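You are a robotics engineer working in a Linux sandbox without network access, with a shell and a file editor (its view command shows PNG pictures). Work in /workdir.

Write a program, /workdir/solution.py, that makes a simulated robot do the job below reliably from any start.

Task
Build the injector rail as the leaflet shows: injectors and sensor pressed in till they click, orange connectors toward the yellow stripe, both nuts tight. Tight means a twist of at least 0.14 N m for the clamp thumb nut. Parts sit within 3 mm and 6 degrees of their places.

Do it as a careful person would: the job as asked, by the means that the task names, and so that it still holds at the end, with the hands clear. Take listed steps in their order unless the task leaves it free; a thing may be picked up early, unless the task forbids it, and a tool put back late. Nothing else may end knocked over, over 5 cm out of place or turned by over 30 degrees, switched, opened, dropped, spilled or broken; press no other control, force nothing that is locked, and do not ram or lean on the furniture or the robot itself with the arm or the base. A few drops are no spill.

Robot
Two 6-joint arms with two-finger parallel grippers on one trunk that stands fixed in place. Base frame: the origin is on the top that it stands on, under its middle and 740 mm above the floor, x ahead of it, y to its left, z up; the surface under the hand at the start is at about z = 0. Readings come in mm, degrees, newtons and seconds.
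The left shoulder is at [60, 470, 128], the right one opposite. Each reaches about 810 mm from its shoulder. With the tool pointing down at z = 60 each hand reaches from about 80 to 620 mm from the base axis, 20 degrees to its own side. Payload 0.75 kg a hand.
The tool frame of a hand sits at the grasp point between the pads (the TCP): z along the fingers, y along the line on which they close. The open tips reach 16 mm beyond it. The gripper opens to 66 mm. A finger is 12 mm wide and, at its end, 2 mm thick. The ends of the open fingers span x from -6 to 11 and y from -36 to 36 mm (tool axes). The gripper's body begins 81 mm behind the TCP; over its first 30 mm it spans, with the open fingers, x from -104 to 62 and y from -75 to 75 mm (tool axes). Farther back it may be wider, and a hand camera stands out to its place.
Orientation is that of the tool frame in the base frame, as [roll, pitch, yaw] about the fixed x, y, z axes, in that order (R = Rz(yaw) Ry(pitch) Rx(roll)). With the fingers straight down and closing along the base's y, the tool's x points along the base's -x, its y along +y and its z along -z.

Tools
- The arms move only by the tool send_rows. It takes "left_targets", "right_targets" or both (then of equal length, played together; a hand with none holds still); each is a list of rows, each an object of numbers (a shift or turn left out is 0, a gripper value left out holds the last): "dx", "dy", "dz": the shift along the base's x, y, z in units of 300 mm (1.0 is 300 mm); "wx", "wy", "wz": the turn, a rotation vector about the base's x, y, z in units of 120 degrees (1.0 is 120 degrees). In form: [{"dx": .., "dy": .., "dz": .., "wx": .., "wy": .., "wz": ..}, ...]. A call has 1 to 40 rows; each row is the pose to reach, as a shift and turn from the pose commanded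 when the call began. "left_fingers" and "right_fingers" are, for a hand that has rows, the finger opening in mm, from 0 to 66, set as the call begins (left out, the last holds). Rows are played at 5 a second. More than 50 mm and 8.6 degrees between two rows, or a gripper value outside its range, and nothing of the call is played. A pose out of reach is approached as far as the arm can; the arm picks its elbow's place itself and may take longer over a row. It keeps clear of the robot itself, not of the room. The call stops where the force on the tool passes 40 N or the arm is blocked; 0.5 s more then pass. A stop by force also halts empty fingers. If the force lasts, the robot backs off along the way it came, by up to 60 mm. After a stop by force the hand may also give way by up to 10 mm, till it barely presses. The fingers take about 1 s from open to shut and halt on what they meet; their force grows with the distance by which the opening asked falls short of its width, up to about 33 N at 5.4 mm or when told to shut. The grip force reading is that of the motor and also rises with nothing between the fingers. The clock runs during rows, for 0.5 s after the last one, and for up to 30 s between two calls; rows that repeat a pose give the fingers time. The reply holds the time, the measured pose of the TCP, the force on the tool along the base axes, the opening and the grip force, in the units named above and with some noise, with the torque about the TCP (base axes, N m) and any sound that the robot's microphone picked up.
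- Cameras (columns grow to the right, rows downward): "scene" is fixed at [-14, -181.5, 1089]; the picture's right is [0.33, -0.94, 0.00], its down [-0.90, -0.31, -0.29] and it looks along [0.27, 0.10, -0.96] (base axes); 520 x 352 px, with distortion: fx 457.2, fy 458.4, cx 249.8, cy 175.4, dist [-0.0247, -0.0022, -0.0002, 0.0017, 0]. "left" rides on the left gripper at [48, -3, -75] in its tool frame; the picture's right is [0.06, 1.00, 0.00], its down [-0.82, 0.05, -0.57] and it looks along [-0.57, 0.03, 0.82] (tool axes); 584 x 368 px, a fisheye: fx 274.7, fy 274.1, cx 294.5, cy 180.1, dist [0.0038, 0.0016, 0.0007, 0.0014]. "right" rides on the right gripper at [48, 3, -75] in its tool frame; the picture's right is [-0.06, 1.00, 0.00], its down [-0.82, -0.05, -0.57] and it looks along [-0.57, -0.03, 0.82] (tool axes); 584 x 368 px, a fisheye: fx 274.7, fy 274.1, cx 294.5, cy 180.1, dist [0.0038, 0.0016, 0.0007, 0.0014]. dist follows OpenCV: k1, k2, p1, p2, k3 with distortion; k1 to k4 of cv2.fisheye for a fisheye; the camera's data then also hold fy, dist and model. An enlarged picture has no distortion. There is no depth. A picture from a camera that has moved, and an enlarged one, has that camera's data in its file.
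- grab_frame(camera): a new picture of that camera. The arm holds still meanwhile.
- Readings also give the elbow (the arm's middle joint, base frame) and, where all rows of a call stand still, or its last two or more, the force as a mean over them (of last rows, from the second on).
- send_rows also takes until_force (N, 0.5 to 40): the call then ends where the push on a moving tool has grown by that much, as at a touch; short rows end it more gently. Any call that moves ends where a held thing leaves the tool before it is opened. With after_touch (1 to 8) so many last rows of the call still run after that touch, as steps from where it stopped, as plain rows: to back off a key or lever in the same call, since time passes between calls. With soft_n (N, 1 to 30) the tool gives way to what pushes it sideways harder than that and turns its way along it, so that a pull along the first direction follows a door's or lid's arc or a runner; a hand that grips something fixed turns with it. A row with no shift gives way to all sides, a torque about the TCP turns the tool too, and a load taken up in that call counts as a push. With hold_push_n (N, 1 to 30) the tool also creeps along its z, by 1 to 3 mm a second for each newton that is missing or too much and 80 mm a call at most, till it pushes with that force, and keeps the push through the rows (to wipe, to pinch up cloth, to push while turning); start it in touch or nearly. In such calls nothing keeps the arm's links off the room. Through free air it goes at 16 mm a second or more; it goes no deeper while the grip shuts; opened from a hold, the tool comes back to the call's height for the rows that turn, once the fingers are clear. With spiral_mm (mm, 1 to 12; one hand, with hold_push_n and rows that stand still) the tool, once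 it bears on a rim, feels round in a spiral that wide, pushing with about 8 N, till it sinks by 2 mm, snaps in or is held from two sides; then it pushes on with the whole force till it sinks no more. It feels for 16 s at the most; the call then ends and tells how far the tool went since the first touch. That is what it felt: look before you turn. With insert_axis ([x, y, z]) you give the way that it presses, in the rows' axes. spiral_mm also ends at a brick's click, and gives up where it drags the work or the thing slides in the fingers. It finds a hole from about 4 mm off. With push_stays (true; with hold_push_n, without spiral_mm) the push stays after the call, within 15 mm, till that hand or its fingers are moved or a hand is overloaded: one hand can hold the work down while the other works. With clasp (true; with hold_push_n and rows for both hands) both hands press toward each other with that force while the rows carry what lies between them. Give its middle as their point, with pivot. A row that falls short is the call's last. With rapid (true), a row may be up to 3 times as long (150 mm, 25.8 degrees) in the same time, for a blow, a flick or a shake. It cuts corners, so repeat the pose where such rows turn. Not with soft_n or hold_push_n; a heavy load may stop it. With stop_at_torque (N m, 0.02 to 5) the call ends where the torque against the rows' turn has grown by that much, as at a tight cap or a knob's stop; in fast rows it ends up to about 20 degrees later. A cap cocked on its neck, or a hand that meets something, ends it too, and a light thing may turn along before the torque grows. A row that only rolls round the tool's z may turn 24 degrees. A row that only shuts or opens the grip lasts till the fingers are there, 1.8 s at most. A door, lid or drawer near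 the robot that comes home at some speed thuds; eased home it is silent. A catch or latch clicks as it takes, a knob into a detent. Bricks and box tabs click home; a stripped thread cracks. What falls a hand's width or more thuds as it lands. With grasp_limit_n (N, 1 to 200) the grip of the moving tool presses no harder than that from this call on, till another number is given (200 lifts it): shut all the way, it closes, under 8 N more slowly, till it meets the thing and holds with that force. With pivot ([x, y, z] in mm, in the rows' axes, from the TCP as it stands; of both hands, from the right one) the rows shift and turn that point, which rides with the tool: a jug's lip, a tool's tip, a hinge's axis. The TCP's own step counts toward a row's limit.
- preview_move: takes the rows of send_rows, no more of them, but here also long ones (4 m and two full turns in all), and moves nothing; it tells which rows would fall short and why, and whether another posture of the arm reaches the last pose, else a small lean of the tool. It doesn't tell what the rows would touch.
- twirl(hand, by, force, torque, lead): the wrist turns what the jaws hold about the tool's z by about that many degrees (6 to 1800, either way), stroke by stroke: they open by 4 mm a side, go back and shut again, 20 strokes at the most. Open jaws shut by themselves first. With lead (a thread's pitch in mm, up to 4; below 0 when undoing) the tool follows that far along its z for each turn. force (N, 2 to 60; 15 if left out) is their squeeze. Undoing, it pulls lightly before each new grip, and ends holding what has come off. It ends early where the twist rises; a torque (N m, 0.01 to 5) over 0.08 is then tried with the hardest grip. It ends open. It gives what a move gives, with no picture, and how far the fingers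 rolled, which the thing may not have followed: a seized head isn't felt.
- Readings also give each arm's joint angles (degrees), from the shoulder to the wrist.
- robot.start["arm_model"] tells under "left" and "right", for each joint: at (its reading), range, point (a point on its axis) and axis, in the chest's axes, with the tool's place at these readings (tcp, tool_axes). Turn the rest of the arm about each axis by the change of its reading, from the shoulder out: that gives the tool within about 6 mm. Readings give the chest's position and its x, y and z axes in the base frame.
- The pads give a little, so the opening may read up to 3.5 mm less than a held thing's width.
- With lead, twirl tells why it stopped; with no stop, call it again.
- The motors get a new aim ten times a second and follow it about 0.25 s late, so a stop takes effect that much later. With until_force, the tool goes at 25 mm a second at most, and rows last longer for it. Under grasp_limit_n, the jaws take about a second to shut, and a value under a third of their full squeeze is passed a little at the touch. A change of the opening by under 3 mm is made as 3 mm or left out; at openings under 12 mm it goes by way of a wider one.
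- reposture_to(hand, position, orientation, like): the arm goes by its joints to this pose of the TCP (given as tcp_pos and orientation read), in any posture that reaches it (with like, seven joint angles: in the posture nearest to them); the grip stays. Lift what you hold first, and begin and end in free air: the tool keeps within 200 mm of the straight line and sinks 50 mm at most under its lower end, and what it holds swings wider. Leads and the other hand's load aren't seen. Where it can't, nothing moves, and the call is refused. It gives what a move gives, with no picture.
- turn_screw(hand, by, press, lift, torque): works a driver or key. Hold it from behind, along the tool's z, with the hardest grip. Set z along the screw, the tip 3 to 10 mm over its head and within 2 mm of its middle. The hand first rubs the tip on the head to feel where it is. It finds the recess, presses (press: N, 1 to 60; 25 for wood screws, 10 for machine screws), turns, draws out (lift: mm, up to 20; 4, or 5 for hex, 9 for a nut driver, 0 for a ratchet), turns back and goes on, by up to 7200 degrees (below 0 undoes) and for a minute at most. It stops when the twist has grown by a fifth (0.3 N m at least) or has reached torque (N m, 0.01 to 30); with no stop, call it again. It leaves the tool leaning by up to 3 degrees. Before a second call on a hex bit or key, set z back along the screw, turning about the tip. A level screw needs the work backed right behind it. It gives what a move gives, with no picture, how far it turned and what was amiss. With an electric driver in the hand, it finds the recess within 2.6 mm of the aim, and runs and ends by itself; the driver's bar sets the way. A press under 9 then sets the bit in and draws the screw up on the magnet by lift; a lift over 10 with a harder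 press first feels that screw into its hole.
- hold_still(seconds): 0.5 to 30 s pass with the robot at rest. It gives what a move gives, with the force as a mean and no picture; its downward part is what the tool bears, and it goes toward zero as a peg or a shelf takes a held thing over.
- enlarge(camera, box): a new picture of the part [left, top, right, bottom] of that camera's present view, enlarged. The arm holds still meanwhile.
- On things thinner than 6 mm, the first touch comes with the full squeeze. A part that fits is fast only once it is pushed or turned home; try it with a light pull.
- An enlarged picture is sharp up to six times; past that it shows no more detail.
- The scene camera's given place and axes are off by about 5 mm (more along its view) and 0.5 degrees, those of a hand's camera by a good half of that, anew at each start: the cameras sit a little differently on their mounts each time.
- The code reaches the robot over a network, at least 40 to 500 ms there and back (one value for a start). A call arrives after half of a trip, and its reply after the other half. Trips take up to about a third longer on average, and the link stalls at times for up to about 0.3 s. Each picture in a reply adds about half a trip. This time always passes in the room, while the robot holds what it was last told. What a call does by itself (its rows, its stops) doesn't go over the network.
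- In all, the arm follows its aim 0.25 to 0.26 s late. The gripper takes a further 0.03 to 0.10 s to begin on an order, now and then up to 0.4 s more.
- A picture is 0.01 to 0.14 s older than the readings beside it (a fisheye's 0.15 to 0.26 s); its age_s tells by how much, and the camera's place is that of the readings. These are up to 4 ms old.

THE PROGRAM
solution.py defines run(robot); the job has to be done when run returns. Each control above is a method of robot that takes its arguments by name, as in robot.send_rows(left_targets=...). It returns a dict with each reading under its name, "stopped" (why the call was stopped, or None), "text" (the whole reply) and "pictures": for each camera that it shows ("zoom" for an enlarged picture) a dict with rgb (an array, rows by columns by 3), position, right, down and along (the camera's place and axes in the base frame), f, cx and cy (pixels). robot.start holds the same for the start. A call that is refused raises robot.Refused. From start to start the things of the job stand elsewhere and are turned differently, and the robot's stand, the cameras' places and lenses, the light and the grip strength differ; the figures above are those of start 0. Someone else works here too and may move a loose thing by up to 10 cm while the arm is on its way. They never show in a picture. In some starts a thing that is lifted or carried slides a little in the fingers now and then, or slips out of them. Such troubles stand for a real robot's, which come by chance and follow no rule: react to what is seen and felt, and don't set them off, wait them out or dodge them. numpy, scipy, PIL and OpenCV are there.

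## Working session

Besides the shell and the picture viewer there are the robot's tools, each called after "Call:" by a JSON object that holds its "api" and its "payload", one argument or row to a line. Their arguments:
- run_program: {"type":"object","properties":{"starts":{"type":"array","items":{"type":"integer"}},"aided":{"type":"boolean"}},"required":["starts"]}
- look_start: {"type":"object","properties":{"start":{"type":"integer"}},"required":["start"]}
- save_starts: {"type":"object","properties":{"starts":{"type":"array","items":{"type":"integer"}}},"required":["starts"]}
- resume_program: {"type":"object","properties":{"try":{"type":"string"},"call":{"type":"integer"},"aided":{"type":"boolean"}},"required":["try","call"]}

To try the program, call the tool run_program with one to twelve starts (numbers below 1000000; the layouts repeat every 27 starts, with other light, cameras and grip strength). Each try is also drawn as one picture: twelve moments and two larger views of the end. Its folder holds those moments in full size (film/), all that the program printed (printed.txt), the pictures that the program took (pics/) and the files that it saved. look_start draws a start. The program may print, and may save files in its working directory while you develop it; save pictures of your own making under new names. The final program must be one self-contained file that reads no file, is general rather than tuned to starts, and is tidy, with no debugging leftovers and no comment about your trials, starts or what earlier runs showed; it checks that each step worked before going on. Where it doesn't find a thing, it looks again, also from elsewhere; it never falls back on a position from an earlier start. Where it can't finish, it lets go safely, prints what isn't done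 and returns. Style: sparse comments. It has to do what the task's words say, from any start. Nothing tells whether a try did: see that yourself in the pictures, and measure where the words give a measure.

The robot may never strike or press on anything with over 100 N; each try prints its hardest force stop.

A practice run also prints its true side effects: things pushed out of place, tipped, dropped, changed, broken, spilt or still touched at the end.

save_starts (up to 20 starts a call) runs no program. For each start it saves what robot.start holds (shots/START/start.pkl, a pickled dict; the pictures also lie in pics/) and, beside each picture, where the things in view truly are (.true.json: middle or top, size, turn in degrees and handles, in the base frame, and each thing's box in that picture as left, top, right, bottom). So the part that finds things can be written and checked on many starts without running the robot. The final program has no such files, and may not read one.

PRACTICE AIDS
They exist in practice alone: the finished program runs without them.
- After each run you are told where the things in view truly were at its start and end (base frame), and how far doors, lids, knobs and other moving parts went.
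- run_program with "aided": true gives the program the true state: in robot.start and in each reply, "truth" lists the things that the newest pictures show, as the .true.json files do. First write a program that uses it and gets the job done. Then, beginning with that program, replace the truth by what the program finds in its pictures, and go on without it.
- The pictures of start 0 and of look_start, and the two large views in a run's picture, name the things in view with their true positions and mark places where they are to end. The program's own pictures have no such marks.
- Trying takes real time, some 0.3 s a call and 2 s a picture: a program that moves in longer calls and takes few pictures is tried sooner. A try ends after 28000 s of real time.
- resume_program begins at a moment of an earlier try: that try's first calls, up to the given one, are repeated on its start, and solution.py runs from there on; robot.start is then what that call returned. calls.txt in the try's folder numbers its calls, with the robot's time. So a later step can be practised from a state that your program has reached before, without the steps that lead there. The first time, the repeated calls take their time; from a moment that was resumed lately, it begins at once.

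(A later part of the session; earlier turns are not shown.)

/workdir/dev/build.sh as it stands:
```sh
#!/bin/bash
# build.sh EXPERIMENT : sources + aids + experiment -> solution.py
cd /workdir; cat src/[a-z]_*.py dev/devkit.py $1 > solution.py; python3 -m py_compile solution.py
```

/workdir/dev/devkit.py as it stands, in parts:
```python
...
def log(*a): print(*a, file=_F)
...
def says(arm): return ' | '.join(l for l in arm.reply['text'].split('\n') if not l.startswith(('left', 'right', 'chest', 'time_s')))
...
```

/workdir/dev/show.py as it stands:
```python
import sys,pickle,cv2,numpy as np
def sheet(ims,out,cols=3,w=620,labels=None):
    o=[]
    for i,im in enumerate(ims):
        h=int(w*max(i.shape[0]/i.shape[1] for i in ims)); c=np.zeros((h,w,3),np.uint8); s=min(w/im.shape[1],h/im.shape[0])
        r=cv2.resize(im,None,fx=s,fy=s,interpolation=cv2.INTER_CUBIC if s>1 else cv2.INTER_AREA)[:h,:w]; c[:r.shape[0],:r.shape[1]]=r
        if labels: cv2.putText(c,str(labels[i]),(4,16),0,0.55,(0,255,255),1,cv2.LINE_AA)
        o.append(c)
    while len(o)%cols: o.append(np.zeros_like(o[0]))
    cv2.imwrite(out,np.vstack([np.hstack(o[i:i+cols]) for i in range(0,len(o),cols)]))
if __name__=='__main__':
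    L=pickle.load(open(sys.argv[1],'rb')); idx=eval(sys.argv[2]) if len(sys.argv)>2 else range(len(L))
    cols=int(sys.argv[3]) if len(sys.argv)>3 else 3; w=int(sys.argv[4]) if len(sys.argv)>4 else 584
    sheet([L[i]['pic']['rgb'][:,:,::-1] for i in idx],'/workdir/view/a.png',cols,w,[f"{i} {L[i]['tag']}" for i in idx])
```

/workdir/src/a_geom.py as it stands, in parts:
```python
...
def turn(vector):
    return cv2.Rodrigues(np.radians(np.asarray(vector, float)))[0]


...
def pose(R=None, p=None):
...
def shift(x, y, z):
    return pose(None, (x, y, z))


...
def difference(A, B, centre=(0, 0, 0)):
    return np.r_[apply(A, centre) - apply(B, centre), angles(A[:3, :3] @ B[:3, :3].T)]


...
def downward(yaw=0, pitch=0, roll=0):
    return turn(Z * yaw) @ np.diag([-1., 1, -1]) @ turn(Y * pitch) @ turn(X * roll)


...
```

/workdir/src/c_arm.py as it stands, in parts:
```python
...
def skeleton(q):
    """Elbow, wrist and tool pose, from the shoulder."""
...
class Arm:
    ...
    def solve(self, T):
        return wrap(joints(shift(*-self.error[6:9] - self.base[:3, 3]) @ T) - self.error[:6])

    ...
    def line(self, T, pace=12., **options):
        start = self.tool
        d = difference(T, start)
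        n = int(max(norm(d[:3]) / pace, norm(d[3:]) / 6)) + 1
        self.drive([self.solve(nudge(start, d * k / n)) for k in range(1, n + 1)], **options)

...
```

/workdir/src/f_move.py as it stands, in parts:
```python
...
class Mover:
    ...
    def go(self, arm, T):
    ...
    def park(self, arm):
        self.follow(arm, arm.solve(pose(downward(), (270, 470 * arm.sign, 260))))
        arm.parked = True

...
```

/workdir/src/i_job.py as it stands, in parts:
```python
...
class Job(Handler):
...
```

```bash
cd /workdir; sed -n '52,160p' runs/048_start3/out.txt | cut -c1-190
```

```text
  #37 seal 1.00 62 [-0.21 -0.07  0.    0.01  0.    0.  ] lit green 1.0 green 1.0
FOUND seal [164.14 395.42   5.5 ] [ 0. -0.  1.]
leaflet [('0.95', array([489.34,  42.96]), np.float64(-99.19503963522637)), ('0.94', array([487.89,  41.91]), np.float64(-98.91208948028907))]
SAVED found 133.3 cpu 11
===== seal 1
plan seal direct left 1.7 [356.62  38.87   5.5 ] [-54.23  39.43  69.8   -2.61  71.37 148.13] [ 0.  0. -1.] -> [277.52 128.7   34.01] [-56.04  16.61 101.6   -2.63  62.38   5.49] [ 0.  0. -1.]
  #41 seal 1.00 148 [-1.34 -0.12 -0.27  0.02  0.02 -0.  ] lit green 1.0 green 1.0
  #42 seal 1.00 211 [ 0.12 -0.2  -0.16 -0.06 -0.06  0.  ] lit green 1.0 green 1.0
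  t158 at [ 0.36 -0.61 -0.14 -0.26  0.27  0.05] F [-0.5 -0.2 -1.3] open 29.0 0.1 
  t161 gripped [ 0.89  0.37 -0.02 -0.07  0.2  -0.16] F [ 2.7 -2.   0. ] open 16.2 1.1 
     firm 0.86 slid 0.96 [ 1.03  0.04 -0.42  0.   -3.17  0.  ]
  #43 hold 0.96 162 [ 0.95 -0.41  0.42  1.14  2.96  0.01] lit green 0.9 green 1.0
  STOP stopped in row 38 (left hand): the held thing left the tool; the commanded pose is now the measured one [ 0.2 -0.7  0.1] [0.0, 0.03, -0.01]
TROUBLE Stopped('the left arm was stopped: stopped in row 38 (left hand): the held thing left the tool; the commanded pose is now the measured one')
  #44 whole rail 0.80 300 [-0.1   0.38 -0.09  0.44  0.1   0.03] red 0.6 lit 0.8 yellow 1.0
     flat ['0.53'] propped 0.74 [-0.15  0.83  2.81  9.8  -2.03  0.09]
     flat ['0.53'] propped 1.00 [ 0.28  0.11 -3.96 16.05  4.15 -0.53]
  #46 seal 1.00 79 [-0.54 -1.15  2.92 25.82  2.08 -1.08] lit green 1.0 green 1.0
FOUND seal [276.26 129.74  42.53] [ 0.03 -0.44  0.9 ]
plan seal direct left 2.2 [424.51 131.78   5.5 ] [-41.72  34.57  78.66  -2.62  67.34 121.84] [ 0. -0. -1.] -> [277.57 129.08  34.01] [ -55.83   15.51  103.29   -2.64   61.8  -159.29] [ 0.  0
  #47 seal 1.00 148 [ 0.47 -0.47 -0.51 -0.03  0.08 -0.  ] lit green 1.0 green 1.0
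  #48 seal 1.00 210 [ 0.05 -0.34 -0.06  0.05 -0.15 -0.  ] lit green 1.0 green 1.0
  t206 at [-0.05  0.13 -0.17  0.03  0.17 -0.03] F [-4.7  4.  -2.4] open 29.0 0.0 
  t209 gripped [ 0.56  0.6   0.46  0.08 -0.02 -0.03] F [ 3.3 -3.6 -0.4] open 16.2 0.7 
     firm 0.80 slid 0.80 [ 0.35  0.05 -0.71 -0.06  0.12  0.01]
  #49 hold 0.80 162 [ 0.3   0.05  0.59 -0.02 -0.02 -0.  ] lit green 0.6 green 1.0
  STOP stopped in row 20 (left hand): the held thing left the tool; the commanded pose is now the measured one [ 1.2 -1.5  1.6] [0.16, 0.14, -0.02]
TROUBLE Stopped('the left arm was stopped: stopped in row 20 (left hand): the held thing left the tool; the commanded pose is now the measured one')
  #50 whole rail 0.86 301 [-0.21  0.09  0.08  0.46 -0.11  0.11] red 0.7 lit 0.9 yellow 1.0
  #54 seal 0.17 42 [-1.97  1.88 -0.    0.    0.    0.  ] lit green 0.0 green 0.3
     flat ['0.36'] propped 0.40 [ 0.12 -0.29 -0.42  0.69 -1.55  0.  ]
     flat ['0.36'] propped 0.34 [-0.58  1.01  2.13 12.45  1.13 -0.12]
  #56 seal 0.36 65 [-0.75  3.67  0.    0.01 -0.01  0.  ] lit green 0.1 green 0.5
plan seal direct left 2.2 [179.47 117.09   5.5 ] [-70.26  14.21 113.07  -2.67  53.33 125.77] [-0.  0. -1.] -> [277.33 129.25  34.01] [ -55.85   15.47  103.35   -2.64   61.78 -159.36] [ 0.  0
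  #57 seal 1.00 149 [-0.44 -0.13 -0.14 -0.03  0.02  0.  ] lit green 1.0 green 1.0
  #58 seal 1.00 210 [ 0.06 -0.17  0.1  -0.03 -0.08  0.  ] lit green 1.0 green 1.0
  t257 at [ 0.4  -0.53 -0.17 -0.05  0.    0.04] F [-1.2  2.8 -1.4] open 29.0 0.1 
  t260 gripped [ 0.41 -0.74  0.13  0.05 -0.03  0.04] F [-1.4  2.5 -1.2] open 16.2 0.6 
     firm 0.82 slid 0.96 [ 0.99  0.05 -1.4  -0.01 -3.34 -0.  ]
  #59 hold 0.96 174 [ 0.95 -0.3   1.4   0.84  3.23 -0.01] lit green 0.9 green 1.0
  #60 rail 0.90 146 [ 0.99 -0.75  0.25  0.01  0.01 -0.07] red 1.0 lit 0.7 yellow 1.0
     firm 0.71 slid 0.78 [ 0.11  0.03 -0.45 -0.02  4.06 -0.  ]
  #61 hold 0.71 168 [-0.06  0.03  0.01 -0.01  0.   -0.  ] lit green 0.8 green 0.6
  #62 rail 0.97 127 [-0.08  0.17  0.19 -0.03  0.    0.02] red 1.0 lit 0.9 yellow 1.0
  t280 align [-0.27 -0.36 10.33  0.53  0.28 -0.27] F [ 1.8 -2.   0. ] open 16.2 0.7 
  #63 rail 0.97 114 [-0.01 -0.03  0.37 -0.05 -0.06 -0.04] red 1.0 lit 0.9 yellow 1.0
  t292 align [-0.06 -0.31 -0.12  0.37  0.14  0.02] F [ 1.5 -0.9  0.4] open 10.6 10.9 
  t296 lower 4.5  F [-1.1  2.7  4.6] open 10.6 10.7 
  t298 lower 3.9  F [-3.6  4.6  9.8] open 10.6 10.2 
  t298 down [-0.07 -3.16 -0.56 -0.02  0.18  0.2 ] F [-3.6  4.6  9.8] open 10.6 10.2 
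  #64 rail 0.82 156 [ 0.04  0.06  0.48 -0.05 -0.04 -0.  ] red 1.0 lit 0.5 yellow 1.0
  #65 set seal 0.87 212 [-0.48 -2.34  5.11 25.77 -4.22 -2.11] lit green 0.8 green 0.9
SEAL [ 1.14 -0.28  4.99  4.01 25.8  -2.14] ([280.0, 130.0, 35.0], -173.0, 0)
TROUBLE Trouble('the seal does not sit in its port')
  #66 whole rail 0.97 293 [ 0.39  0.02  0.91  0.78 -0.14 -0.02] red 1.0 lit 0.9 yellow 1.0
plan seal direct left 4.0 [276.26 129.74  42.53] [-61.48  32.6   79.32   7.21  92.78  15.52] [-0.03  0.44 -0.9 ] -> [278.61 129.02  34.01] [ -55.53   15.81  102.84   -2.68   61.99 -128.96] [
     flat ['0.34'] propped 0.58 [-0.27  0.19  4.17 -1.8   2.09 -0.03]
     flat ['0.34'] propped 0.80 [  0.28  -1.18   0.08 -13.44  -2.83  -0.34]
  #67 seal 0.80 158 [  2.51  -3.92   4.39 -15.21  -0.79  -0.65] lit green 0.9 green 0.7
  replan [  2.54  -4.43   4.32 -15.21  -0.79  -0.65]
plan seal direct left 4.0 [164.14 395.42   5.5 ] [-33.91 -29.3  160.28  -2.66  49.68   7.55] [-0.  0. -1.] -> [278.61 129.02  34.01] [-56.02  16.69 101.5   -2.68  62.47  20.55] [ 0.  0. -1.]
  #68 seal 1.00 143 [ 0.8  -0.66 -0.24 -0.06  0.09 -0.  ] lit green 1.0 green 1.0
  #69 seal 1.00 199 [-0.05  0.14 -0.31  0.05  0.19 -0.  ] lit green 1.0 green 1.0
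  t349 at [-2.77  2.47 48.71  0.54  0.91 -0.22] F [ 1.9 -1.6 -2.7] open 28.7 0.0 
  t353 gripped [-2.34  2.53 49.24  0.55  0.62 -0.22] F [ 0.4 -0.7 -1.5] open 0.0 25.6 
TROUBLE Trouble('the seal is not in the fingers')
  #70 whole rail 0.93 303 [-0.55 -0.45  0.61  0.45 -0.48  0.  ] red 0.9 lit 0.9 yellow 1.0
  #72 seal 1.00 66 [-0.78 -0.92  0.   -0.02  0.03  0.  ] lit green 1.0 green 1.0
FOUND seal [164.23 395.65   5.5 ] [0. 0. 1.]
plan seal direct left 4.2 [164.23 395.65   5.5 ] [-33.78 -29.31 160.29  -2.71  49.69   9.32] [-0. -0. -1.] -> [278.14 128.61  34.01] [-55.99  16.73 101.43  -2.67  62.49   5.62] [ 0.  0. -1.]
  #73 seal 1.00 138 [ 0.21 -0.86 -0.33 -0.04 -0.06  0.  ] lit green 1.0 green 1.0
  #74 seal 1.00 190 [ 0.35  0.01 -0.39  0.02  0.19 -0.  ] lit green 1.0 green 1.0
  t406 at [-5.85  3.52 76.88  2.54  3.54 -0.48] F [ 2.2 -0.8  0.8] open 28.7 0.0 
  t409 gripped [-5.28  4.04 76.79  2.41  3.41 -0.39] F [-0.1  0.3  1.6] open 0.0 24.7 
TROUBLE Trouble('the seal is not in the fingers')
  #75 whole rail 0.92 314 [ 0.76 -0.45  1.1   0.47 -0.29  0.05] red 0.9 lit 0.8 yellow 1.0
  #77 seal 1.00 65 [ 0.04 -0.85  0.   -0.    0.03  0.  ] lit green 1.0 green 1.0
FOUND seal [164.47 395.45   5.5 ] [0. 0. 1.]
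plan seal direct left 3.8 [164.47 395.45   5.5 ] [-33.53 -29.23 160.24  -2.7   49.66  -1.85] [-0. -0. -1.] -> [278.89 128.23  34.01] [-56.05  16.81 101.3   -2.67  62.53  20.53] [ 0.  0. -1.]
  #78 seal 1.00 137 [ 0.4  -0.67 -0.33 -0.11 -0.16  0.  ] lit green 1.0 green 1.0
  #79 seal 1.00 158 [-0.24 -0.09 -0.39 -0.09  0.01  0.  ] lit green 1.0 green 1.0
  t467 at [-1.62  0.55 70.14  2.24  4.12 -0.69] F [ 3.  -1.2 -0.8] open 29.0 0.0 
  t471 gripped [-1.82  0.75 70.04  2.24  4.12 -0.69] F [ 1.6 -2.  -0.4] open 0.0 19.3 
TROUBLE Trouble('the seal is not in the fingers')
  #80 whole rail 0.87 315 [-0.69  0.31 -1.08 -0.    0.09  0.02] red 0.8 lit 0.8 yellow 1.0
  #82 seal 1.00 66 [-1.52  0.6   0.01  0.03  0.03  0.  ] lit green 1.0 green 1.0
FOUND seal [164.73 395.61   5.51] [ 0. -0.  1.]
plan seal direct left 4.0 [164.73 395.61   5.51] [-33.73 -29.18 160.21  -2.66  49.66   8.92] [-0.  0. -1.] -> [278.32 128.68  34.01] [ -55.8    15.68  103.05   -2.67   61.92 -159.23] [ 0.  0
  #83 seal 1.00 137 [-0.24 -0.51 -0.33 -0.15 -0.12 -0.  ] lit green 1.0 green 1.0
  #84 seal 1.00 166 [ 0.19 -0.37 -0.17 -0.02  0.11  0.  ] lit green 1.0 green 1.0
  t528 at [-2.06  1.81 65.94  3.32  4.09  0.16] F [-0.1  0.6  0.3] open 29.0 0.0 
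  t532 gripped [-2.37  2.14 65.73  3.25  4.16  0.17] F [ 0.6 -1.2 -1.3] open 0.0 18.7 
TROUBLE Trouble('the seal is not in the fingers')
  #85 whole rail 0.78 316 [-0.56  0.17 -0.07  0.23  0.32 -0.01] red 0.6 lit 0.8 yellow 1.0
  #87 seal 1.00 66 [-0.61 -1.18  0.01  0.01  0.05  0.  ] lit green 1.0 green 1.0
FOUND seal [163.82 395.5    5.51] [ 0. -0.  1.]
plan seal direct left 4.1 [163.82 395.5    5.51] [-33.69 -29.36 160.31  -2.7   49.75  -1.02] [-0.  0. -1.] -> [277.84 128.86  34.01] [-56.01  16.67 101.53  -2.67  62.46   5.58] [ 0.  0. -1.]
  #88 seal 1.00 140 [ 0.52 -0.61 -0.4  -0.13 -0.18  0.  ] lit green 1.0 green 1.0
  #89 seal 1.00 173 [ 0.43  0.23 -0.35 -0.05  0.04 -0.  ] lit green 1.0 green 1.0
  t590 at [-0.76  0.57 58.68  2.98  5.22 -0.1 ] F [ 0.1 -0.1 -0.8] open 29.0 0.0 
  t593 gripped [-0.86  0.67 58.68  2.98  5.22 -0.1 ] F [ 2.2 -2.1 -1.2] open 0.0 19.7 
TROUBLE Trouble('the seal is not in the fingers')
Traceback (most recent call last):
  File "solution.py", line 1700, in run
    log('=====', name); J.insist(step, *args); save(J, name.replace(' ', ''))
                        ~~~~~~~~^^^^^^^^^^^^^
  File "solution.py", line 1636, in insist
    raise Trouble(mishap)
<run_path>.Trouble: the seal is not in the fingers
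```

```bash
cd /workdir; for s in 0 1 2 3; do ls -l --time-style=full-iso runs/048_start$s/*.pkl runs/048_start$s/out.txt runs/048_start$s/film.png | awk '{print $7,$9}' | sort | sed -n '1p;$p'; done; ls runs/048_start3; grep -c . runs/048_start0/calls.txt; awk '{print $3,$4,$5}' runs/048_start0/calls.txt | head -5; grep -l "left the tool" runs/*/out.txt | while read f; do echo $f; grep -n -B3 "STOP.*left the tool" $f | cut -c1-130; done | head -80
```

```text
00:00:00.000000000 runs/048_start0/film.png
08:04:18.398282549 runs/048_start0/thumbnut2.pkl
00:00:00.000000000 runs/048_start1/film.png
08:19:53.259972237 runs/048_start1/out.txt
00:00:00.000000000 runs/048_start2/film.png
08:29:53.256000921 runs/048_start2/out.txt
00:00:00.000000000 runs/048_start3/film.png
07:43:04.287866635 runs/048_start3/out.txt
calls.txt
dbg
film
film.png
found.pkl
out.txt
pics
printed.txt
solution.py
922
s send_rows 
s send_rows 
s grab_frame 
s send_rows 
s grab_frame 
runs/021_start15/out.txt
runs/024_start15/out.txt
runs/041_start15/out.txt
433-  t991 lower 2.4  F [-4.5  8.1  2.9] open 19.8 9.0 
434-  t992 lower 2.4  F [-3.6  7.3  3.6] open 19.8 8.8 
435-  t992 down [ 0.44 -0.67 -0.58  0.27 -0.52 -0.22] F [-3.6  7.3  3.6] open 19.8 8.8 
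436:  STOP stopped in row 13 (left hand): the held thing left the tool; the commanded pose is now the measured one [0.4 0.  0.6] [
--
479-  t1133 align [ 0.12  0.1   0.37  0.56  0.5  -0.33] F [-2.1  4.  -3.4] open 20.1 7.3 
480-  STOP stopped in row 7 (left hand): the force on the tool passed its limit at 40 N (the readings are from after the stop); th
481-TROUBLE Trouble('the left arm was stopped: stopped in row 7 (left hand): the force on the tool passed its limit at 40 N (the r
482:  STOP stopped in row 6 (left hand): the held thing left the tool; the commanded pose is now the measured one [ 0.1 -0.5  0. ]
--
530-    raise Trouble('the %s arm was stopped: %s' % (self.side, why))
531-<run_path>.Trouble: the left arm was stopped: stopped in row 6 (left hand): the held thing left the tool; the commanded pose i
532-
533:  STOP stopped in row 4 (left hand): the held thing left the tool; the commanded pose is now the measured one [-1.   0.5 -1. ]
runs/046_start15/out.txt
72-  #36 nut 0.88 194 [-0.29 -0.33 -0.17  0.09  0.1  -0.  ] lit 1.0 brass 0.8
73-  t1210 at [ 0.39  0.79  0.03  0.61  0.2  -0.01] F [-0.4 -2.   0.6] open 32.7 0.1 
74-  t1213 gripped [-0.63  0.09  0.14  0.54  0.27 -0.11] F [-1.6 -0.6 -0.3] open 21.3 8.1 
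75:  STOP stopped in row 6 (left hand): the held thing left the tool; the commanded pose is now the measured one [ 1.1 -2.6  2.1] 
--
132-  #69 nut 0.83 197 [-0.03 -0.06 -0.09  0.06  0.14 -0.  ] lit 1.0 brass 0.7
133-  t1495 at [-0.29  0.14 -0.47  0.63 -0.09 -0.25] F [-2.3  4.7 -1.1] open 33.1 0.0 
134-  t1498 gripped [-0.58 -0.16 -0.36  0.55 -0.03 -0.15] F [-1.   2.3  0.7] open 19.8 8.6 
135:  STOP stopped in row 6 (left hand): the held thing left the tool; the commanded pose is now the measured one [ 1.8 -2.7  1.1]
--
177-  #90 nut 0.88 194 [ 0.14  0.87 -0.36  0.13  0.11 -0.  ] lit 1.0 brass 0.8
178-  t1708 at [ 0.32 -0.92  0.17  0.11 -0.2   0.06] F [-0.2  0.2 -0.2] open 33.1 0.1 
179-  t1711 gripped [ 1.05  0.48 -0.16  0.21 -0.21  0.26] F [ 4.5 -5.8  6.1] open 19.8 9.1 
180:  STOP stopped in row 6 (left hand): the held thing left the tool; the commanded pose is now the measured one [-0.3 -2.4 -1.2]
runs/048_start1/out.txt
226-  t528 gripped [ 0.92  0.2   0.59  0.06  0.19 -0.05] F [ 0.3  1.1 -0.7] open 7.7 19.6 
227-     firm 0.63 slid 0.85 [ 0.03  0.03  1.94  0.01 -0.06 -0.01]
228-  #105 hold 0.85 183 [-1.15  0.41 -1.51 -0.02 -0.06  0.02] black 1.0 brass 0.8 orange 0.7
229:  STOP stopped in row 9 (left hand): the held thing left the tool; the commanded pose is now the measured one [ 2.2 -0.2  1.2]
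--
628-  t1916 lower 1.2  F [ 0.7 -0.7 10.1] open 19.6 27.2 
629-   over -3.3065640784668915 ([281.0, 62.0, 96.0], 26.0, 0)
630-TROUBLE Trouble('the nut misses the stud')
631:  STOP stopped in row 6 (left hand): the held thing left the tool; the commanded pose is now the measured one [ 3.5 -6.   2.7]
runs/048_start2/out.txt
429-  t1263 lower 6.3  F [-5.1 -8.4 10.8] open 19.3 26.3 
430-   left 6.337678453646447 ([214.0, -162.0, 96.0], 59.0, 0) ([228.0, -267.0, 45.0], -83.0, 0)
431-TROUBLE Trouble('the nut does not go onto the stud')
432:  STOP stopped in row 5 (right hand): the held thing left the tool; the commanded pose is now the measured one [-0.1 -0.5  0.2
--
461-  t1413 lower 4.1  F [-4.5 -8.4 11. ] open 19.3 33.8 
462-   left 4.085421466196095 ([211.0, -162.0, 96.0], 165.0, 0) ([227.0, -267.0, 45.0], -82.0, 0)
463-  t1439 peck [ 1.41  1.01  3.63  0.8  -0.33 -0.12] F [ 0.4  1.3 -0.8] open 19.3 32.3 
464:  STOP stopped in row 8 (right hand): the held thing left the tool; the commanded pose is now the measured one [ 0.1 -0.7 -0.9
runs/048_start3/out.txt
61-  t161 gripped [ 0.89  0.37 -0.02 -0.07  0.2  -0.16] F [ 2.7 -2.   0. ] open 16.2 1.1 
62-     firm 0.86 slid 0.96 [ 1.03  0.04 -0.42  0.   -3.17  0.  ]
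63-  #43 hold 0.96 162 [ 0.95 -0.41  0.42  1.14  2.96  0.01] lit green 0.9 green 1.0
64:  STOP stopped in row 38 (left hand): the held thing left the tool; the commanded pose is now the measured one [ 0.2 -0.7  0.1]
--
75-  t209 gripped [ 0.56  0.6   0.46  0.08 -0.02 -0.03] F [ 3.3 -3.6 -0.4] open 16.2 0.7 
76-     firm 0.80 slid 0.80 [ 0.35  0.05 -0.71 -0.06  0.12  0.01]
77-  #49 hold 0.80 162 [ 0.3   0.05  0.59 -0.02 -0.02 -0.  ] lit green 0.6 green 1.0
78:  STOP stopped in row 20 (left hand): the held thing left the tool; the commanded pose is now the measured one [ 1.2 -1.5  1.6]
```

View /workdir/runs/048_start3/film.png

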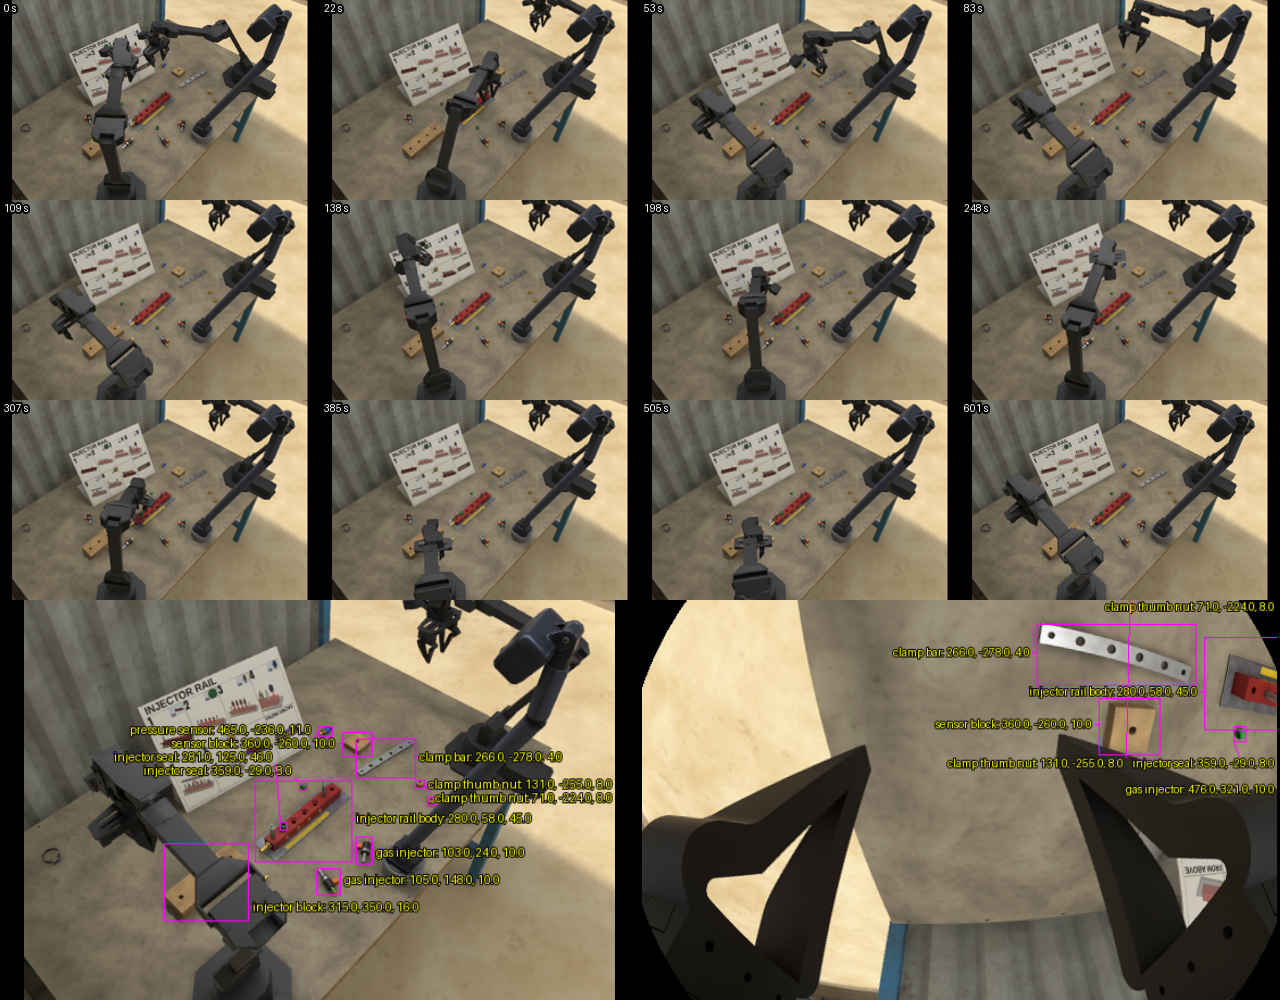

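```bash
cd /workdir; sed -n '112,160p' runs/048_start0/out.txt | cut -c1-190; grep -n "" runs/048_start3/calls.txt | sed -n '178,186p'; cat runs/048_start3/printed.txt | head
```

```text
  #71 set seal 1.00 147 [ 0.49  0.81  0.11 -1.52  0.69 -0.  ] green 1.0 lit green 1.0
SEAL [ 0.68 -0.46  0.16  0.74  1.5   0.  ] ([259.0, -225.0, 35.0], -66.0, 0)
SAVED seal2 208.2 cpu 17
===== seal 3
plan seal direct right 3.2 [400.22   9.59   5.5 ] [55.22 45.97 58.86 -2.4  61.74  9.3 ] [ 0.14  0.15 -0.98] -> [ 250.2  -186.17   34.  ] [ 51.66   1.17 124.59  10.48  43.93 -47.52] [-0.01  0
  #72 seal 0.99 148 [-0.03  0.67  0.19  0.03 -0.01  0.  ] green 1.0 lit green 1.0
  #73 seal 0.98 214 [-0.87 -1.43  0.25 -0.04  0.02  0.  ] green 1.0 lit green 0.9
  t223 at [ 0.41  0.3   0.7   0.01 -0.23 -0.06] F [ 0.6  0.8 -1.2] open 29.3 0.0 
  t226 gripped [ 0.31  0.3   0.8   0.01 -0.23 -0.06] F [1.2 1.2 0.1] open 16.6 1.2 
     firm 0.76 slid 0.94 [ 2.18  0.24 -2.47  0.   -0.28 -0.01]
  #74 hold 0.94 187 [-2.   -1.74  1.97  0.2  -0.2   0.  ] green 1.0 lit green 0.9
  #75 rail 0.79 196 [-0.07  0.18  0.22 -0.05  0.01  0.04] lit green 0.2 yellow 1.0 green 0.4 red 1.0 lit 0.9
     firm 0.99 slid 0.99 [ 0.39  0.04 -0.88  0.    1.77  0.  ]
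  #76 hold 0.99 184 [-0.01 -0.27  0.35 -0.03 -0.   -0.  ] green 1.0 lit green 1.0
  #77 rail 0.79 261 [-0.28  0.01  0.09 -0.14 -0.09 -0.09] lit green 0.3 yellow 1.0 green 0.3 red 1.0 lit 0.9
  t234 align [-1.69 -1.88 10.06 -0.45  0.58  0.22] F [-2.  -1.7 -2.2] open 16.6 0.3 
  #78 rail 0.77 236 [-0.14 -0.18  0.22 -0.14  0.01  0.09] lit green 0.2 yellow 1.0 green 0.3 red 1.0 lit 1.0
  t240 align [-0.15  0.4  -0.    0.06  0.04 -0.21] F [ 0.2  1.4 -1.3] open 10.8 11.6 
  t242 lower 3.8  F [ 0.9 -0.1  5.1] open 10.8 11.1 
  t244 lower 3.0  F [-2.2 -3.6  9.1] open 10.6 11.1 
  t244 down [ 0.24  0.35 -1.51  0.01 -0.06 -0.45] F [-2.2 -3.6  9.1] open 10.6 11.1 
  #79 rail 0.83 292 [-0.   -0.39  0.33 -0.12 -0.02  0.05] lit green 0.1 yellow 1.0 green 0.5 red 1.0 lit 1.0
  #80 set seal 0.56 189 [ -1.02   0.68   1.39 -28.85  -8.69   1.8 ] green 0.4 lit green 0.8
SEAL [-0.35  0.7   1.67 -7.81 29.11  1.79] ([259.0, -226.0, 35.0], -65.0, 0)
TROUBLE Trouble('the seal does not sit in its port')
  #81 whole rail 0.87 308 [ 0.41  0.34 -2.6   0.36 -0.35  0.06] lit green 0.3 yellow 1.0 green 0.9 red 1.0 lit 1.0
plan seal direct right 6.0 [ 249.19 -186.74   36.98] [ 63.71  14.36 108.13 -13.36  69.89 140.34] [ 0.09 -0.3  -0.95] -> [ 249.98 -185.95   34.  ] [ 49.41   2.06 123.77  13.2   46.83 113.7 ] 
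  #82 seal 0.29 124 [-1.54  9.47 -0.03  0.   -0.   -0.  ] green 0.4 lit green 0.2
  GONE
  #84 seal 1.00 72 [ 0.82 -0.55  0.   -0.02 -0.01  0.  ] green 1.0 lit green 1.0
FOUND seal [ 306.47 -199.86    5.5 ] [-0.  0.  1.]
plan seal direct right 2.2 [ 306.47 -199.86    5.5 ] [  47.91   13.42  114.82   -0.32   50.18 -136.96] [ 0. -0. -1.] -> [ 249.98 -185.95   34.  ] [  56.51    5.76  117.87   -0.3    54.78 -14
  #85 seal 1.00 149 [-0.49  0.28 -0.02 -0.09 -0.04  0.  ] green 1.0 lit green 1.0
  #86 seal 1.00 211 [-0.24 -0.08  0.04 -0.05 -0.19 -0.  ] green 1.0 lit green 1.0
  t295 at [ 0.47  0.31  0.06 -0.    0.05  0.13] F [-0.8 -1.8 -1.2] open 28.8 0.1 
  t298 gripped [ 0.47  0.41  0.16 -0.01  0.05 -0.07] F [-1.  -1.3  0. ] open 16.3 1.0 
     firm 0.93 slid 0.92 [ 0.15  0.13 -0.57 -0.03  0.25 -0.  ]
  #87 hold 0.93 171 [ 0.12 -0.11  0.48 -0.02 -0.02  0.  ] green 1.0 lit green 0.9
  #88 rail 0.90 336 [ 0.26 -0.39 -0.27 -0.1  -0.05 -0.  ] lit green 0.5 yellow 1.0 green 0.8 red 1.0 lit 1.0
     firm 0.99 slid 0.99 [ 0.32  0.01 -0.7  -0.01  1.71 -0.01]
  #89 hold 0.99 171 [ 0.38  0.1   0.69  0.01 -0.03  0.01] green 1.0 lit green 1.0
  #90 rail 0.94 276 [ 0.17  0.06 -0.12 -0.05 -0.03 -0.03] lit green 0.6 yellow 1.0 green 0.9 red 1.0 lit 0.9
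  t305 align [-0.63 -1.46 10.24 -0.56  0.44 -0.  ] F [-0.5  0.  -2. ] open 16.3 1.2 
  #91 rail 0.98 264 [-0.27  0.36 -0.22 -0.07  0.    0.04] yellow 1.0 green 1.0 red 1.0 lit 0.9
  t307 align [ 0.28 -0.21 -0.28 -0.13 -0.04 -0.02] F [ 1.8  2.3 -1.6] open 16.3 0.5 
  t310 lower 1.2  F [ 0.1 -1.1 -2.1] open 11.5 12.1 
  t312 lower 1.2  F [-2.7 -5.7  7.2] open 11.0 11.9 
  t312 down [ 0.24 -0.76 -3.32 -0.42  0.13  0.17] F [-2.7 -5.7  7.2] open 11.0 11.9 
  #92 rail 0.93 298 [-0.25  0.51  0.05 -0.09 -0.11  0.09] lit green 0.7 yellow 1.0 green 1.0 red 1.0 lit 0.8
178:178 349.2 s send_rows
179:179 352.7 s send_rows
180:180 354.8 s send_rows
181:181 356.8 s send_rows
182:182 358.9 s send_rows
183:183 361.3 s send_rows
184:184 367.4 s send_rows
185:185 369.4 s send_rows
186:186 369.8 s enlarge
```

```bash
cd /workdir; cat > dev/x9.py <<'E'
def run(robot):
    J = Job(robot); arm = J.arms[0]
    def preview(T):
        start = skeleton(arm.aim)[2]; goal = inv(arm.base) @ T
        d = difference(goal, start) / np.repeat((300, 120), 3)
        return robot.preview_move(left_targets=[dict(zip(('dx', 'dy', 'dz', 'wx', 'wy', 'wz'), d.tolist()))])
    for r, az, lean in ((128, 0, 0), (128, 90, 0), (128, 180, 0), (128, 0, -24), (128, 0, 24), (170, 0, 0), (170, 90, 0), (170, 150, 0), (250, 0, 0)):
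        T = pose(downward(-34 + az, lean), np.array([60, 470, 21]) + turn(Z * -34) @ X * r)
        rep = preview(T)
        log(r, az, lean, arm.solve(T), {k: v for k, v in rep.items() if k not in ('pictures',) and not k.startswith(('left', 'right', 'chest'))})
    T = pose(downward(-34), np.array([60, 470, 120]) + turn(Z * -34) @ X * 128)
    J.go(arm, T); log(says(arm), difference(arm.tool, T))
    T = shift(0, 0, -99) @ T
    arm.line(T); log(says(arm), difference(arm.tool, T), arm.q)
    log(arm.reply['text'])
    J.park(arm)
E
dev/build.sh dev/x9.py
```

```text
(no output)
```

Call:
{"api": "run_program", "payload": {
  "starts": [15],
  "aided": true
}}

```text
start 15: the program ran to its end; ended at 14 s after 13 calls; force stops 0; side effects: none; picture: runs/049_start15/film.png
truly, at the start (base frame, mm): injector rail body middle [280.0, -42.0, 45.0], turned -90.0 degrees; injector seal middle [89.0, 207.0, 6.0], turned 158.0 degrees; injector seal middle [400.0, 319.0, 6.0], turned 29.0 degrees; injector seal middle [194.0, 39.0, 6.0], turned 57.0 degrees; injector seal middle [379.0, 84.0, 6.0], turned -118.0 degrees; clamp bar middle [236.0, -240.0, 4.0], turned -5.0 degrees; gas injector middle [221.0, 241.0, 10.0], turned 170.0 degrees; gas injector middle [375.0, -25.0, 10.0], turned -164.0 degrees; gas injector middle [476.0, 249.0, 10.0], turned -163.0 degrees; gas injector middle [177.0, -76.0, 10.0], turned -24.0 degrees; clamp thumb nut middle [466.0, -371.0, 8.0], turned 101.0 degrees; clamp thumb nut middle [174.0, -148.0, 8.0], turned -41.0 degrees; pressure sensor middle [87.0, -228.0, 11.0], turned 112.0 degrees; injector block middle [315.0, 250.0, 16.0], turned -90.0 degrees; leaflet middle [529.0, -125.0, 133.0],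 turned -88.0 degrees; sensor block middle [360.0, -360.0, 10.0], turned -90.0 degrees
truly, at the end (base frame, mm): injector rail body middle [280.0, -42.0, 45.0], turned -90.0 degrees; injector seal middle [89.0, 207.0, 6.0], turned 158.0 degrees; injector seal middle [400.0, 319.0, 6.0], turned 29.0 degrees; injector seal middle [194.0, 39.0, 6.0], turned 57.0 degrees; injector seal middle [379.0, 84.0, 6.0], turned -118.0 degrees; clamp bar middle [236.0, -240.0, 4.0], turned -5.0 degrees; gas injector middle [221.0, 241.0, 10.0], turned 170.0 degrees; gas injector middle [375.0, -25.0, 10.0], turned -164.0 degrees; gas injector middle [476.0, 249.0, 10.0], turned -163.0 degrees; gas injector middle [177.0, -76.0, 10.0], turned -24.0 degrees; clamp thumb nut middle [466.0, -371.0, 8.0], turned 101.0 degrees; clamp thumb nut middle [174.0, -148.0, 8.0], turned -41.0 degrees; pressure sensor middle [87.0, -228.0, 11.0], turned 112.0 degrees; sensor block middle [360.0, -360.0, 10.0], turned -90.0 degrees; injector block middle [315.0, 250.0, 16.0], turned -90.0 degrees
```

```bash
cd /workdir; cat runs/049_start15/out.txt | cut -c1-420; grep -h "SEAL\|open 1[01]\.[0-9] 1[01]" runs/048_start[012]/out.txt | cut -c1-120 | head -50
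```

```text
128 0 0 [-34.   -30.06 161.08   0.    48.98   0.  ] {'stopped': None, 'text': "left hand would fall short: row 1 (row 1: the arm would meet the robot's body; short by 12.0 mm and 1.0 degrees; no clear posture reaches the last pose from here; it does with the tool turned by [-3.0, 15.0, 0.0] degrees about the base axes)", 'truth': [{'name': 'injector rail body', 'centre': [280.0, -42.0, 45.0], 'size': [301.0, 80.0, 90
128 90 0 [-34.   -30.06 161.08   0.    48.98 -90.  ] {'stopped': None, 'text': "left hand would fall short: row 1 (row 1: the arm would meet the robot's body; short by 58.0 mm and 8.0 degrees; no clear posture reaches the last pose from here)", 'truth': [{'name': 'injector rail body', 'centre': [280.0, -42.0, 45.0], 'size': [301.0, 80.0, 90.0], 'yaw': -90.0, 'tilt': 0, 'foot_top_z': [0.0, 90.0]}, {'name': 'injector s
128 180 0 [ -34.    -30.06  161.08    0.     48.98 -180.  ] {'stopped': None, 'text': "left hand would fall short: row 1 (row 1: the arm would meet the robot's body; short by 21.0 mm and 7.0 degrees; no clear posture reaches the last pose from here; it does with the tool turned by [-3.0, 15.0, 0.0] degrees about the base axes)", 'truth': [{'name': 'injector rail body', 'centre': [280.0, -42.0, 45.0], 'size': [301.0, 
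128 0 -24 [-34.   -57.36 174.49   0.    38.87   0.  ] {'stopped': None, 'text': "left hand would fall short: row 1 (row 1: the arm would meet the robot's body; short by 44.0 mm and 4.0 degrees; no clear posture reaches the last pose from here; it does with the tool turned by [17.0, 25.0, 0.0] degrees about the base axes)", 'truth': [{'name': 'injector rail body', 'centre': [280.0, -42.0, 45.0], 'size': [301.0, 80.0, 
128 0 24 [-34.    -8.2  148.24   0.    63.96   0.  ] {'stopped': None, 'text': 'every row is in reach', 'every row is in reach': '', 'truth': [{'name': 'injector rail body', 'centre': [280.0, -42.0, 45.0], 'size': [301.0, 80.0, 90.0], 'yaw': -90.0, 'tilt': 0, 'foot_top_z': [0.0, 90.0]}, {'name': 'injector seal', 'centre': [89.0, 207.0, 6.0], 'size': [18.0, 18.0, 11.0], 'yaw': 158.0, 'tilt': 0, 'foot_top_z': [0.0, 11.
170 0 0 [-34.   -19.64 154.04   0.    45.6    0.  ] {'stopped': None, 'text': 'every row is in reach', 'every row is in reach': '', 'truth': [{'name': 'injector rail body', 'centre': [280.0, -42.0, 45.0], 'size': [301.0, 80.0, 90.0], 'yaw': -90.0, 'tilt': 0, 'foot_top_z': [0.0, 90.0]}, {'name': 'injector seal', 'centre': [89.0, 207.0, 6.0], 'size': [18.0, 18.0, 11.0], 'yaw': 158.0, 'tilt': 0, 'foot_top_z': [0.0, 11.0
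170 90 0 [-34.   -19.64 154.04   0.    45.6  -90.  ] {'stopped': None, 'text': "left hand would fall short: row 1 (row 1: the arm would meet the robot's body; short by 11.0 mm and 2.0 degrees; no clear posture reaches the last pose from here; it does with the tool turned by [-3.0, 15.0, 0.0] degrees about the base axes)", 'truth': [{'name': 'injector rail body', 'centre': [280.0, -42.0, 45.0], 'size': [301.0, 80.0, 9
170 150 0 [ -34.    -19.64  154.04    0.     45.6  -150.  ] {'stopped': None, 'text': 'every row is in reach', 'every row is in reach': '', 'truth': [{'name': 'injector rail body', 'centre': [280.0, -42.0, 45.0], 'size': [301.0, 80.0, 90.0], 'yaw': -90.0, 'tilt': 0, 'foot_top_z': [0.0, 90.0]}, {'name': 'injector seal', 'centre': [89.0, 207.0, 6.0], 'size': [18.0, 18.0, 11.0], 'yaw': 158.0, 'tilt': 0, 'foot_top_z': [0
250 0 0 [-34.    -4.42 139.1    0.    45.32   0.  ] {'stopped': None, 'text': 'every row is in reach', 'every row is in reach': '', 'truth': [{'name': 'injector rail body', 'centre': [280.0, -42.0, 45.0], 'size': [301.0, 80.0, 90.0], 'yaw': -90.0, 'tilt': 0, 'foot_top_z': [0.0, 90.0]}, {'name': 'injector seal', 'centre': [89.0, 207.0, 6.0], 'size': [18.0, 18.0, 11.0], 'yaw': 158.0, 'tilt': 0, 'foot_top_z': [0.0, 11.0
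 [-1.62 -0.42 -2.1   0.14  0.03 -0.  ]
 [-0.72 -1.62 23.9   0.14  0.03 -0.  ] [-34.93 -34.99 158.01   0.12  57.08  -1.  ]
time_s: 10.1
left_tcp_pos: [165.4, 396.8, 44.9]
left_orientation: [179.9, -0.1, 146.0]
left_force: [-0.7, 0.9, 5.7]
left_ft_torque: [0.06, 0.14, 0.0]
left_opening: 66.1
left_finger_force: 0.0
left_joint angles: [35.0, -34.9, 0.0, 157.9, -0.1, 57.2, 1.0]
left_elbow: [-41.0, 539.7, 408.0]
left hand out of reach, approached as far as the arm can: row 7 (row 7: the arm would meet the robot's body; short by 4.0 mm and 0.0 degrees)
right_tcp_pos: [269.3, -469.2, 256.5]
right_orientation: [-179.9, -0.5, -179.9]
right_force: [1.5, 0.1, 1.3]
right_ft_torque: [0.05, 0.12, 0.02]
right_opening: 66.1
right_finger_force: 0.0
right_joint angles: [0.4, -27.7, 0.0, 111.0, -0.1, 97.3, 0.2]
right_elbow: [-27.0, -470.9, 420.9]
left joints allow a turn about the tool's z of: [0.0, 0.0]
chest position: [-0.1, -0.1, 128.0]
chest axes: [[1.0, 0.0, 0.0], [0.0, 1.0, 0.0], [0.0, 0.0, 1.0]]
SEAL [-0.47  0.31  0.34  0.06  1.96  0.  ] ([259.0, -266.0, 35.0], -8.0, 0)
SEAL [ 0.68 -0.46  0.16  0.74  1.5   0.  ] ([259.0, -225.0, 35.0], -66.0, 0)
  t240 align [-0.15  0.4  -0.    0.06  0.04 -0.21] F [ 0.2  1.4 -1.3] open 10.8 11.6 
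  t242 lower 3.8  F [ 0.9 -0.1  5.1] open 10.8 11.1 
  t244 lower 3.0  F [-2.2 -3.6  9.1] open 10.6 11.1 
  t244 down [ 0.24  0.35 -1.51  0.01 -0.06 -0.45] F [-2.2 -3.6  9.1] open 10.6 11.1 
SEAL [-0.35  0.7   1.67 -7.81 29.11  1.79] ([259.0, -226.0, 35.0], -65.0, 0)
  t312 lower 1.2  F [-2.7 -5.7  7.2] open 11.0 11.9 
  t312 down [ 0.24 -0.76 -3.32 -0.42  0.13  0.17] F [-2.7 -5.7  7.2] open 11.0 11.9 
SEAL [-0.54 -0.23  0.25 -0.98 -0.38 -0.  ] ([257.0, -187.0, 35.0], 129.0, 0)
SEAL [ 0.14 -0.59  0.37  0.03  2.21  0.31] ([257.0, -146.0, 35.0], -106.0, 0)
SEAL [-0.69  0.02 -0.59 -0.32  0.49 -0.  ] ([280.0, 31.0, 35.0], -94.0, 0)
SEAL [-0.35 -0.18  0.23 -1.9  -0.69 -0.  ] ([280.0, -9.0, 35.0], 83.0, 0)
SEAL [-0.06  0.47 -0.21 -0.96  2.28 -0.01] ([280.0, -50.0, 35.0], 46.0, 0)
  t302 lower 1.3  F [-5.9 11.2  1.6] open 10.3 10.5 
  t304 lower 1.3  F [-4.9 11.   2.9] open 10.3 10.2 
  t305 down [ 0.54  0.58 -3.23  0.38 -0.07  0.04] F [-1.3  2.7 10.1] open 10.6 10.8 
SEAL [ 0.17  0.39 -0.48 -0.4  -0.1   0.  ] ([280.0, -90.0, 35.0], 82.0, 0)
SEAL [ 0.6  -0.31  0.37  0.41 -1.9  -0.  ] ([218.0, -193.0, 35.0], 145.0, 0)
SEAL [-0.1  -0.37 -0.26 -0.17  1.18  0.  ] ([222.0, -233.0, 35.0], -6.0, 0)
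SEAL [ 0.64  0.02  1.52  2.5  -1.3  -0.35] ([227.0, -273.0, 35.0], 164.0, 0)
SEAL [ 0.58 -0.41  0.91  1.67 -2.18 -0.01] ([232.0, -312.0, 35.0], -46.0, 0)
```

```bash
cd /workdir/dev; cat lib.py sh.py | head -50; python3 sh.py 048_start0 "[73,74,76,78,80,87]" 3 420; ls ../runs/048_start0/dbg | sed -n '140,160p'
```

```text
import glob, pickle, json, os, sys
exec(compile(''.join(open(f).read() for f in sorted(glob.glob('/workdir/src/[a-z]_*.py'))), 'src', 'exec'))
np.set_printoptions(precision=2, suppress=True, linewidth=200)
def log(*a): pass
def dump(*a): return 0
from show import sheet
def survey(path):
    d = pickle.load(open(path, 'rb')); ps = []
    for p in d['pictures']:
        P = Picture(p['data']); P.pose = p['pose']; P.tag = p['tag']; ps.append(P)
    truth = []
    for t in [t for ts in d['truth'] for t in ts]:
        if not any(u['name'] == t['name'] and norm(np.subtract(u['centre'], t['centre'])) < 5 for u in truth): truth.append(t)
    return ps, truth, d['rail']
def crop(P, p, size, out=240):
    c = apply(inv(P.pose), p); u = P.project(c)[0]; h = size / 2 * P.f / norm(c)
    M = np.array([[out / 2 / h, 0, out / 2 - u[0] * out / 2 / h], [0, out / 2 / h, out / 2 - u[1] * out / 2 / h]])
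    return cv2.warpAffine(P.rgb[:, :, ::-1], M, (out, out), flags=cv2.INTER_CUBIC)
import sys,glob,cv2,os
from show import sheet
run=sys.argv[1]; run=sorted(glob.glob('/workdir/runs/*'))[-1] if run=='last' else sorted(glob.glob(f'/workdir/runs/*{run}*'))[-1]
fs=sorted(glob.glob(run+'/dbg/*.jpg')); a=sys.argv[2]
if a[0].isdigit() or a[0] in '[r-':
    idx=list(eval(a)); fs=[f for i in idx for f in fs if int(os.path.basename(f).split('_')[0])==(i if i>0 else len(fs)+1+i)]
else: fs=[f for f in fs if a in os.path.basename(f)]
cols=int(sys.argv[3]) if len(sys.argv)>3 else 4; w=int(sys.argv[4]) if len(sys.argv)>4 else 400
sheet([cv2.imread(f) for f in fs],'/workdir/view/a.png',cols,w,[os.path.basename(f)[:-4] for f in fs]); print(run,len(fs))
/workdir/runs/048_start0 6
070_rail.pkl
071_set_seal.jpg
071_set_seal.pkl
072_seal.jpg
072_seal.pkl
073_seal.jpg
073_seal.pkl
074_hold.jpg
074_hold.pkl
075_rail.jpg
075_rail.pkl
076_hold.jpg
076_hold.pkl
077_rail.jpg
077_rail.pkl
078_rail.jpg
078_rail.pkl
079_rail.jpg
079_rail.pkl
080_set_seal.jpg
080_set_seal.pkl
```

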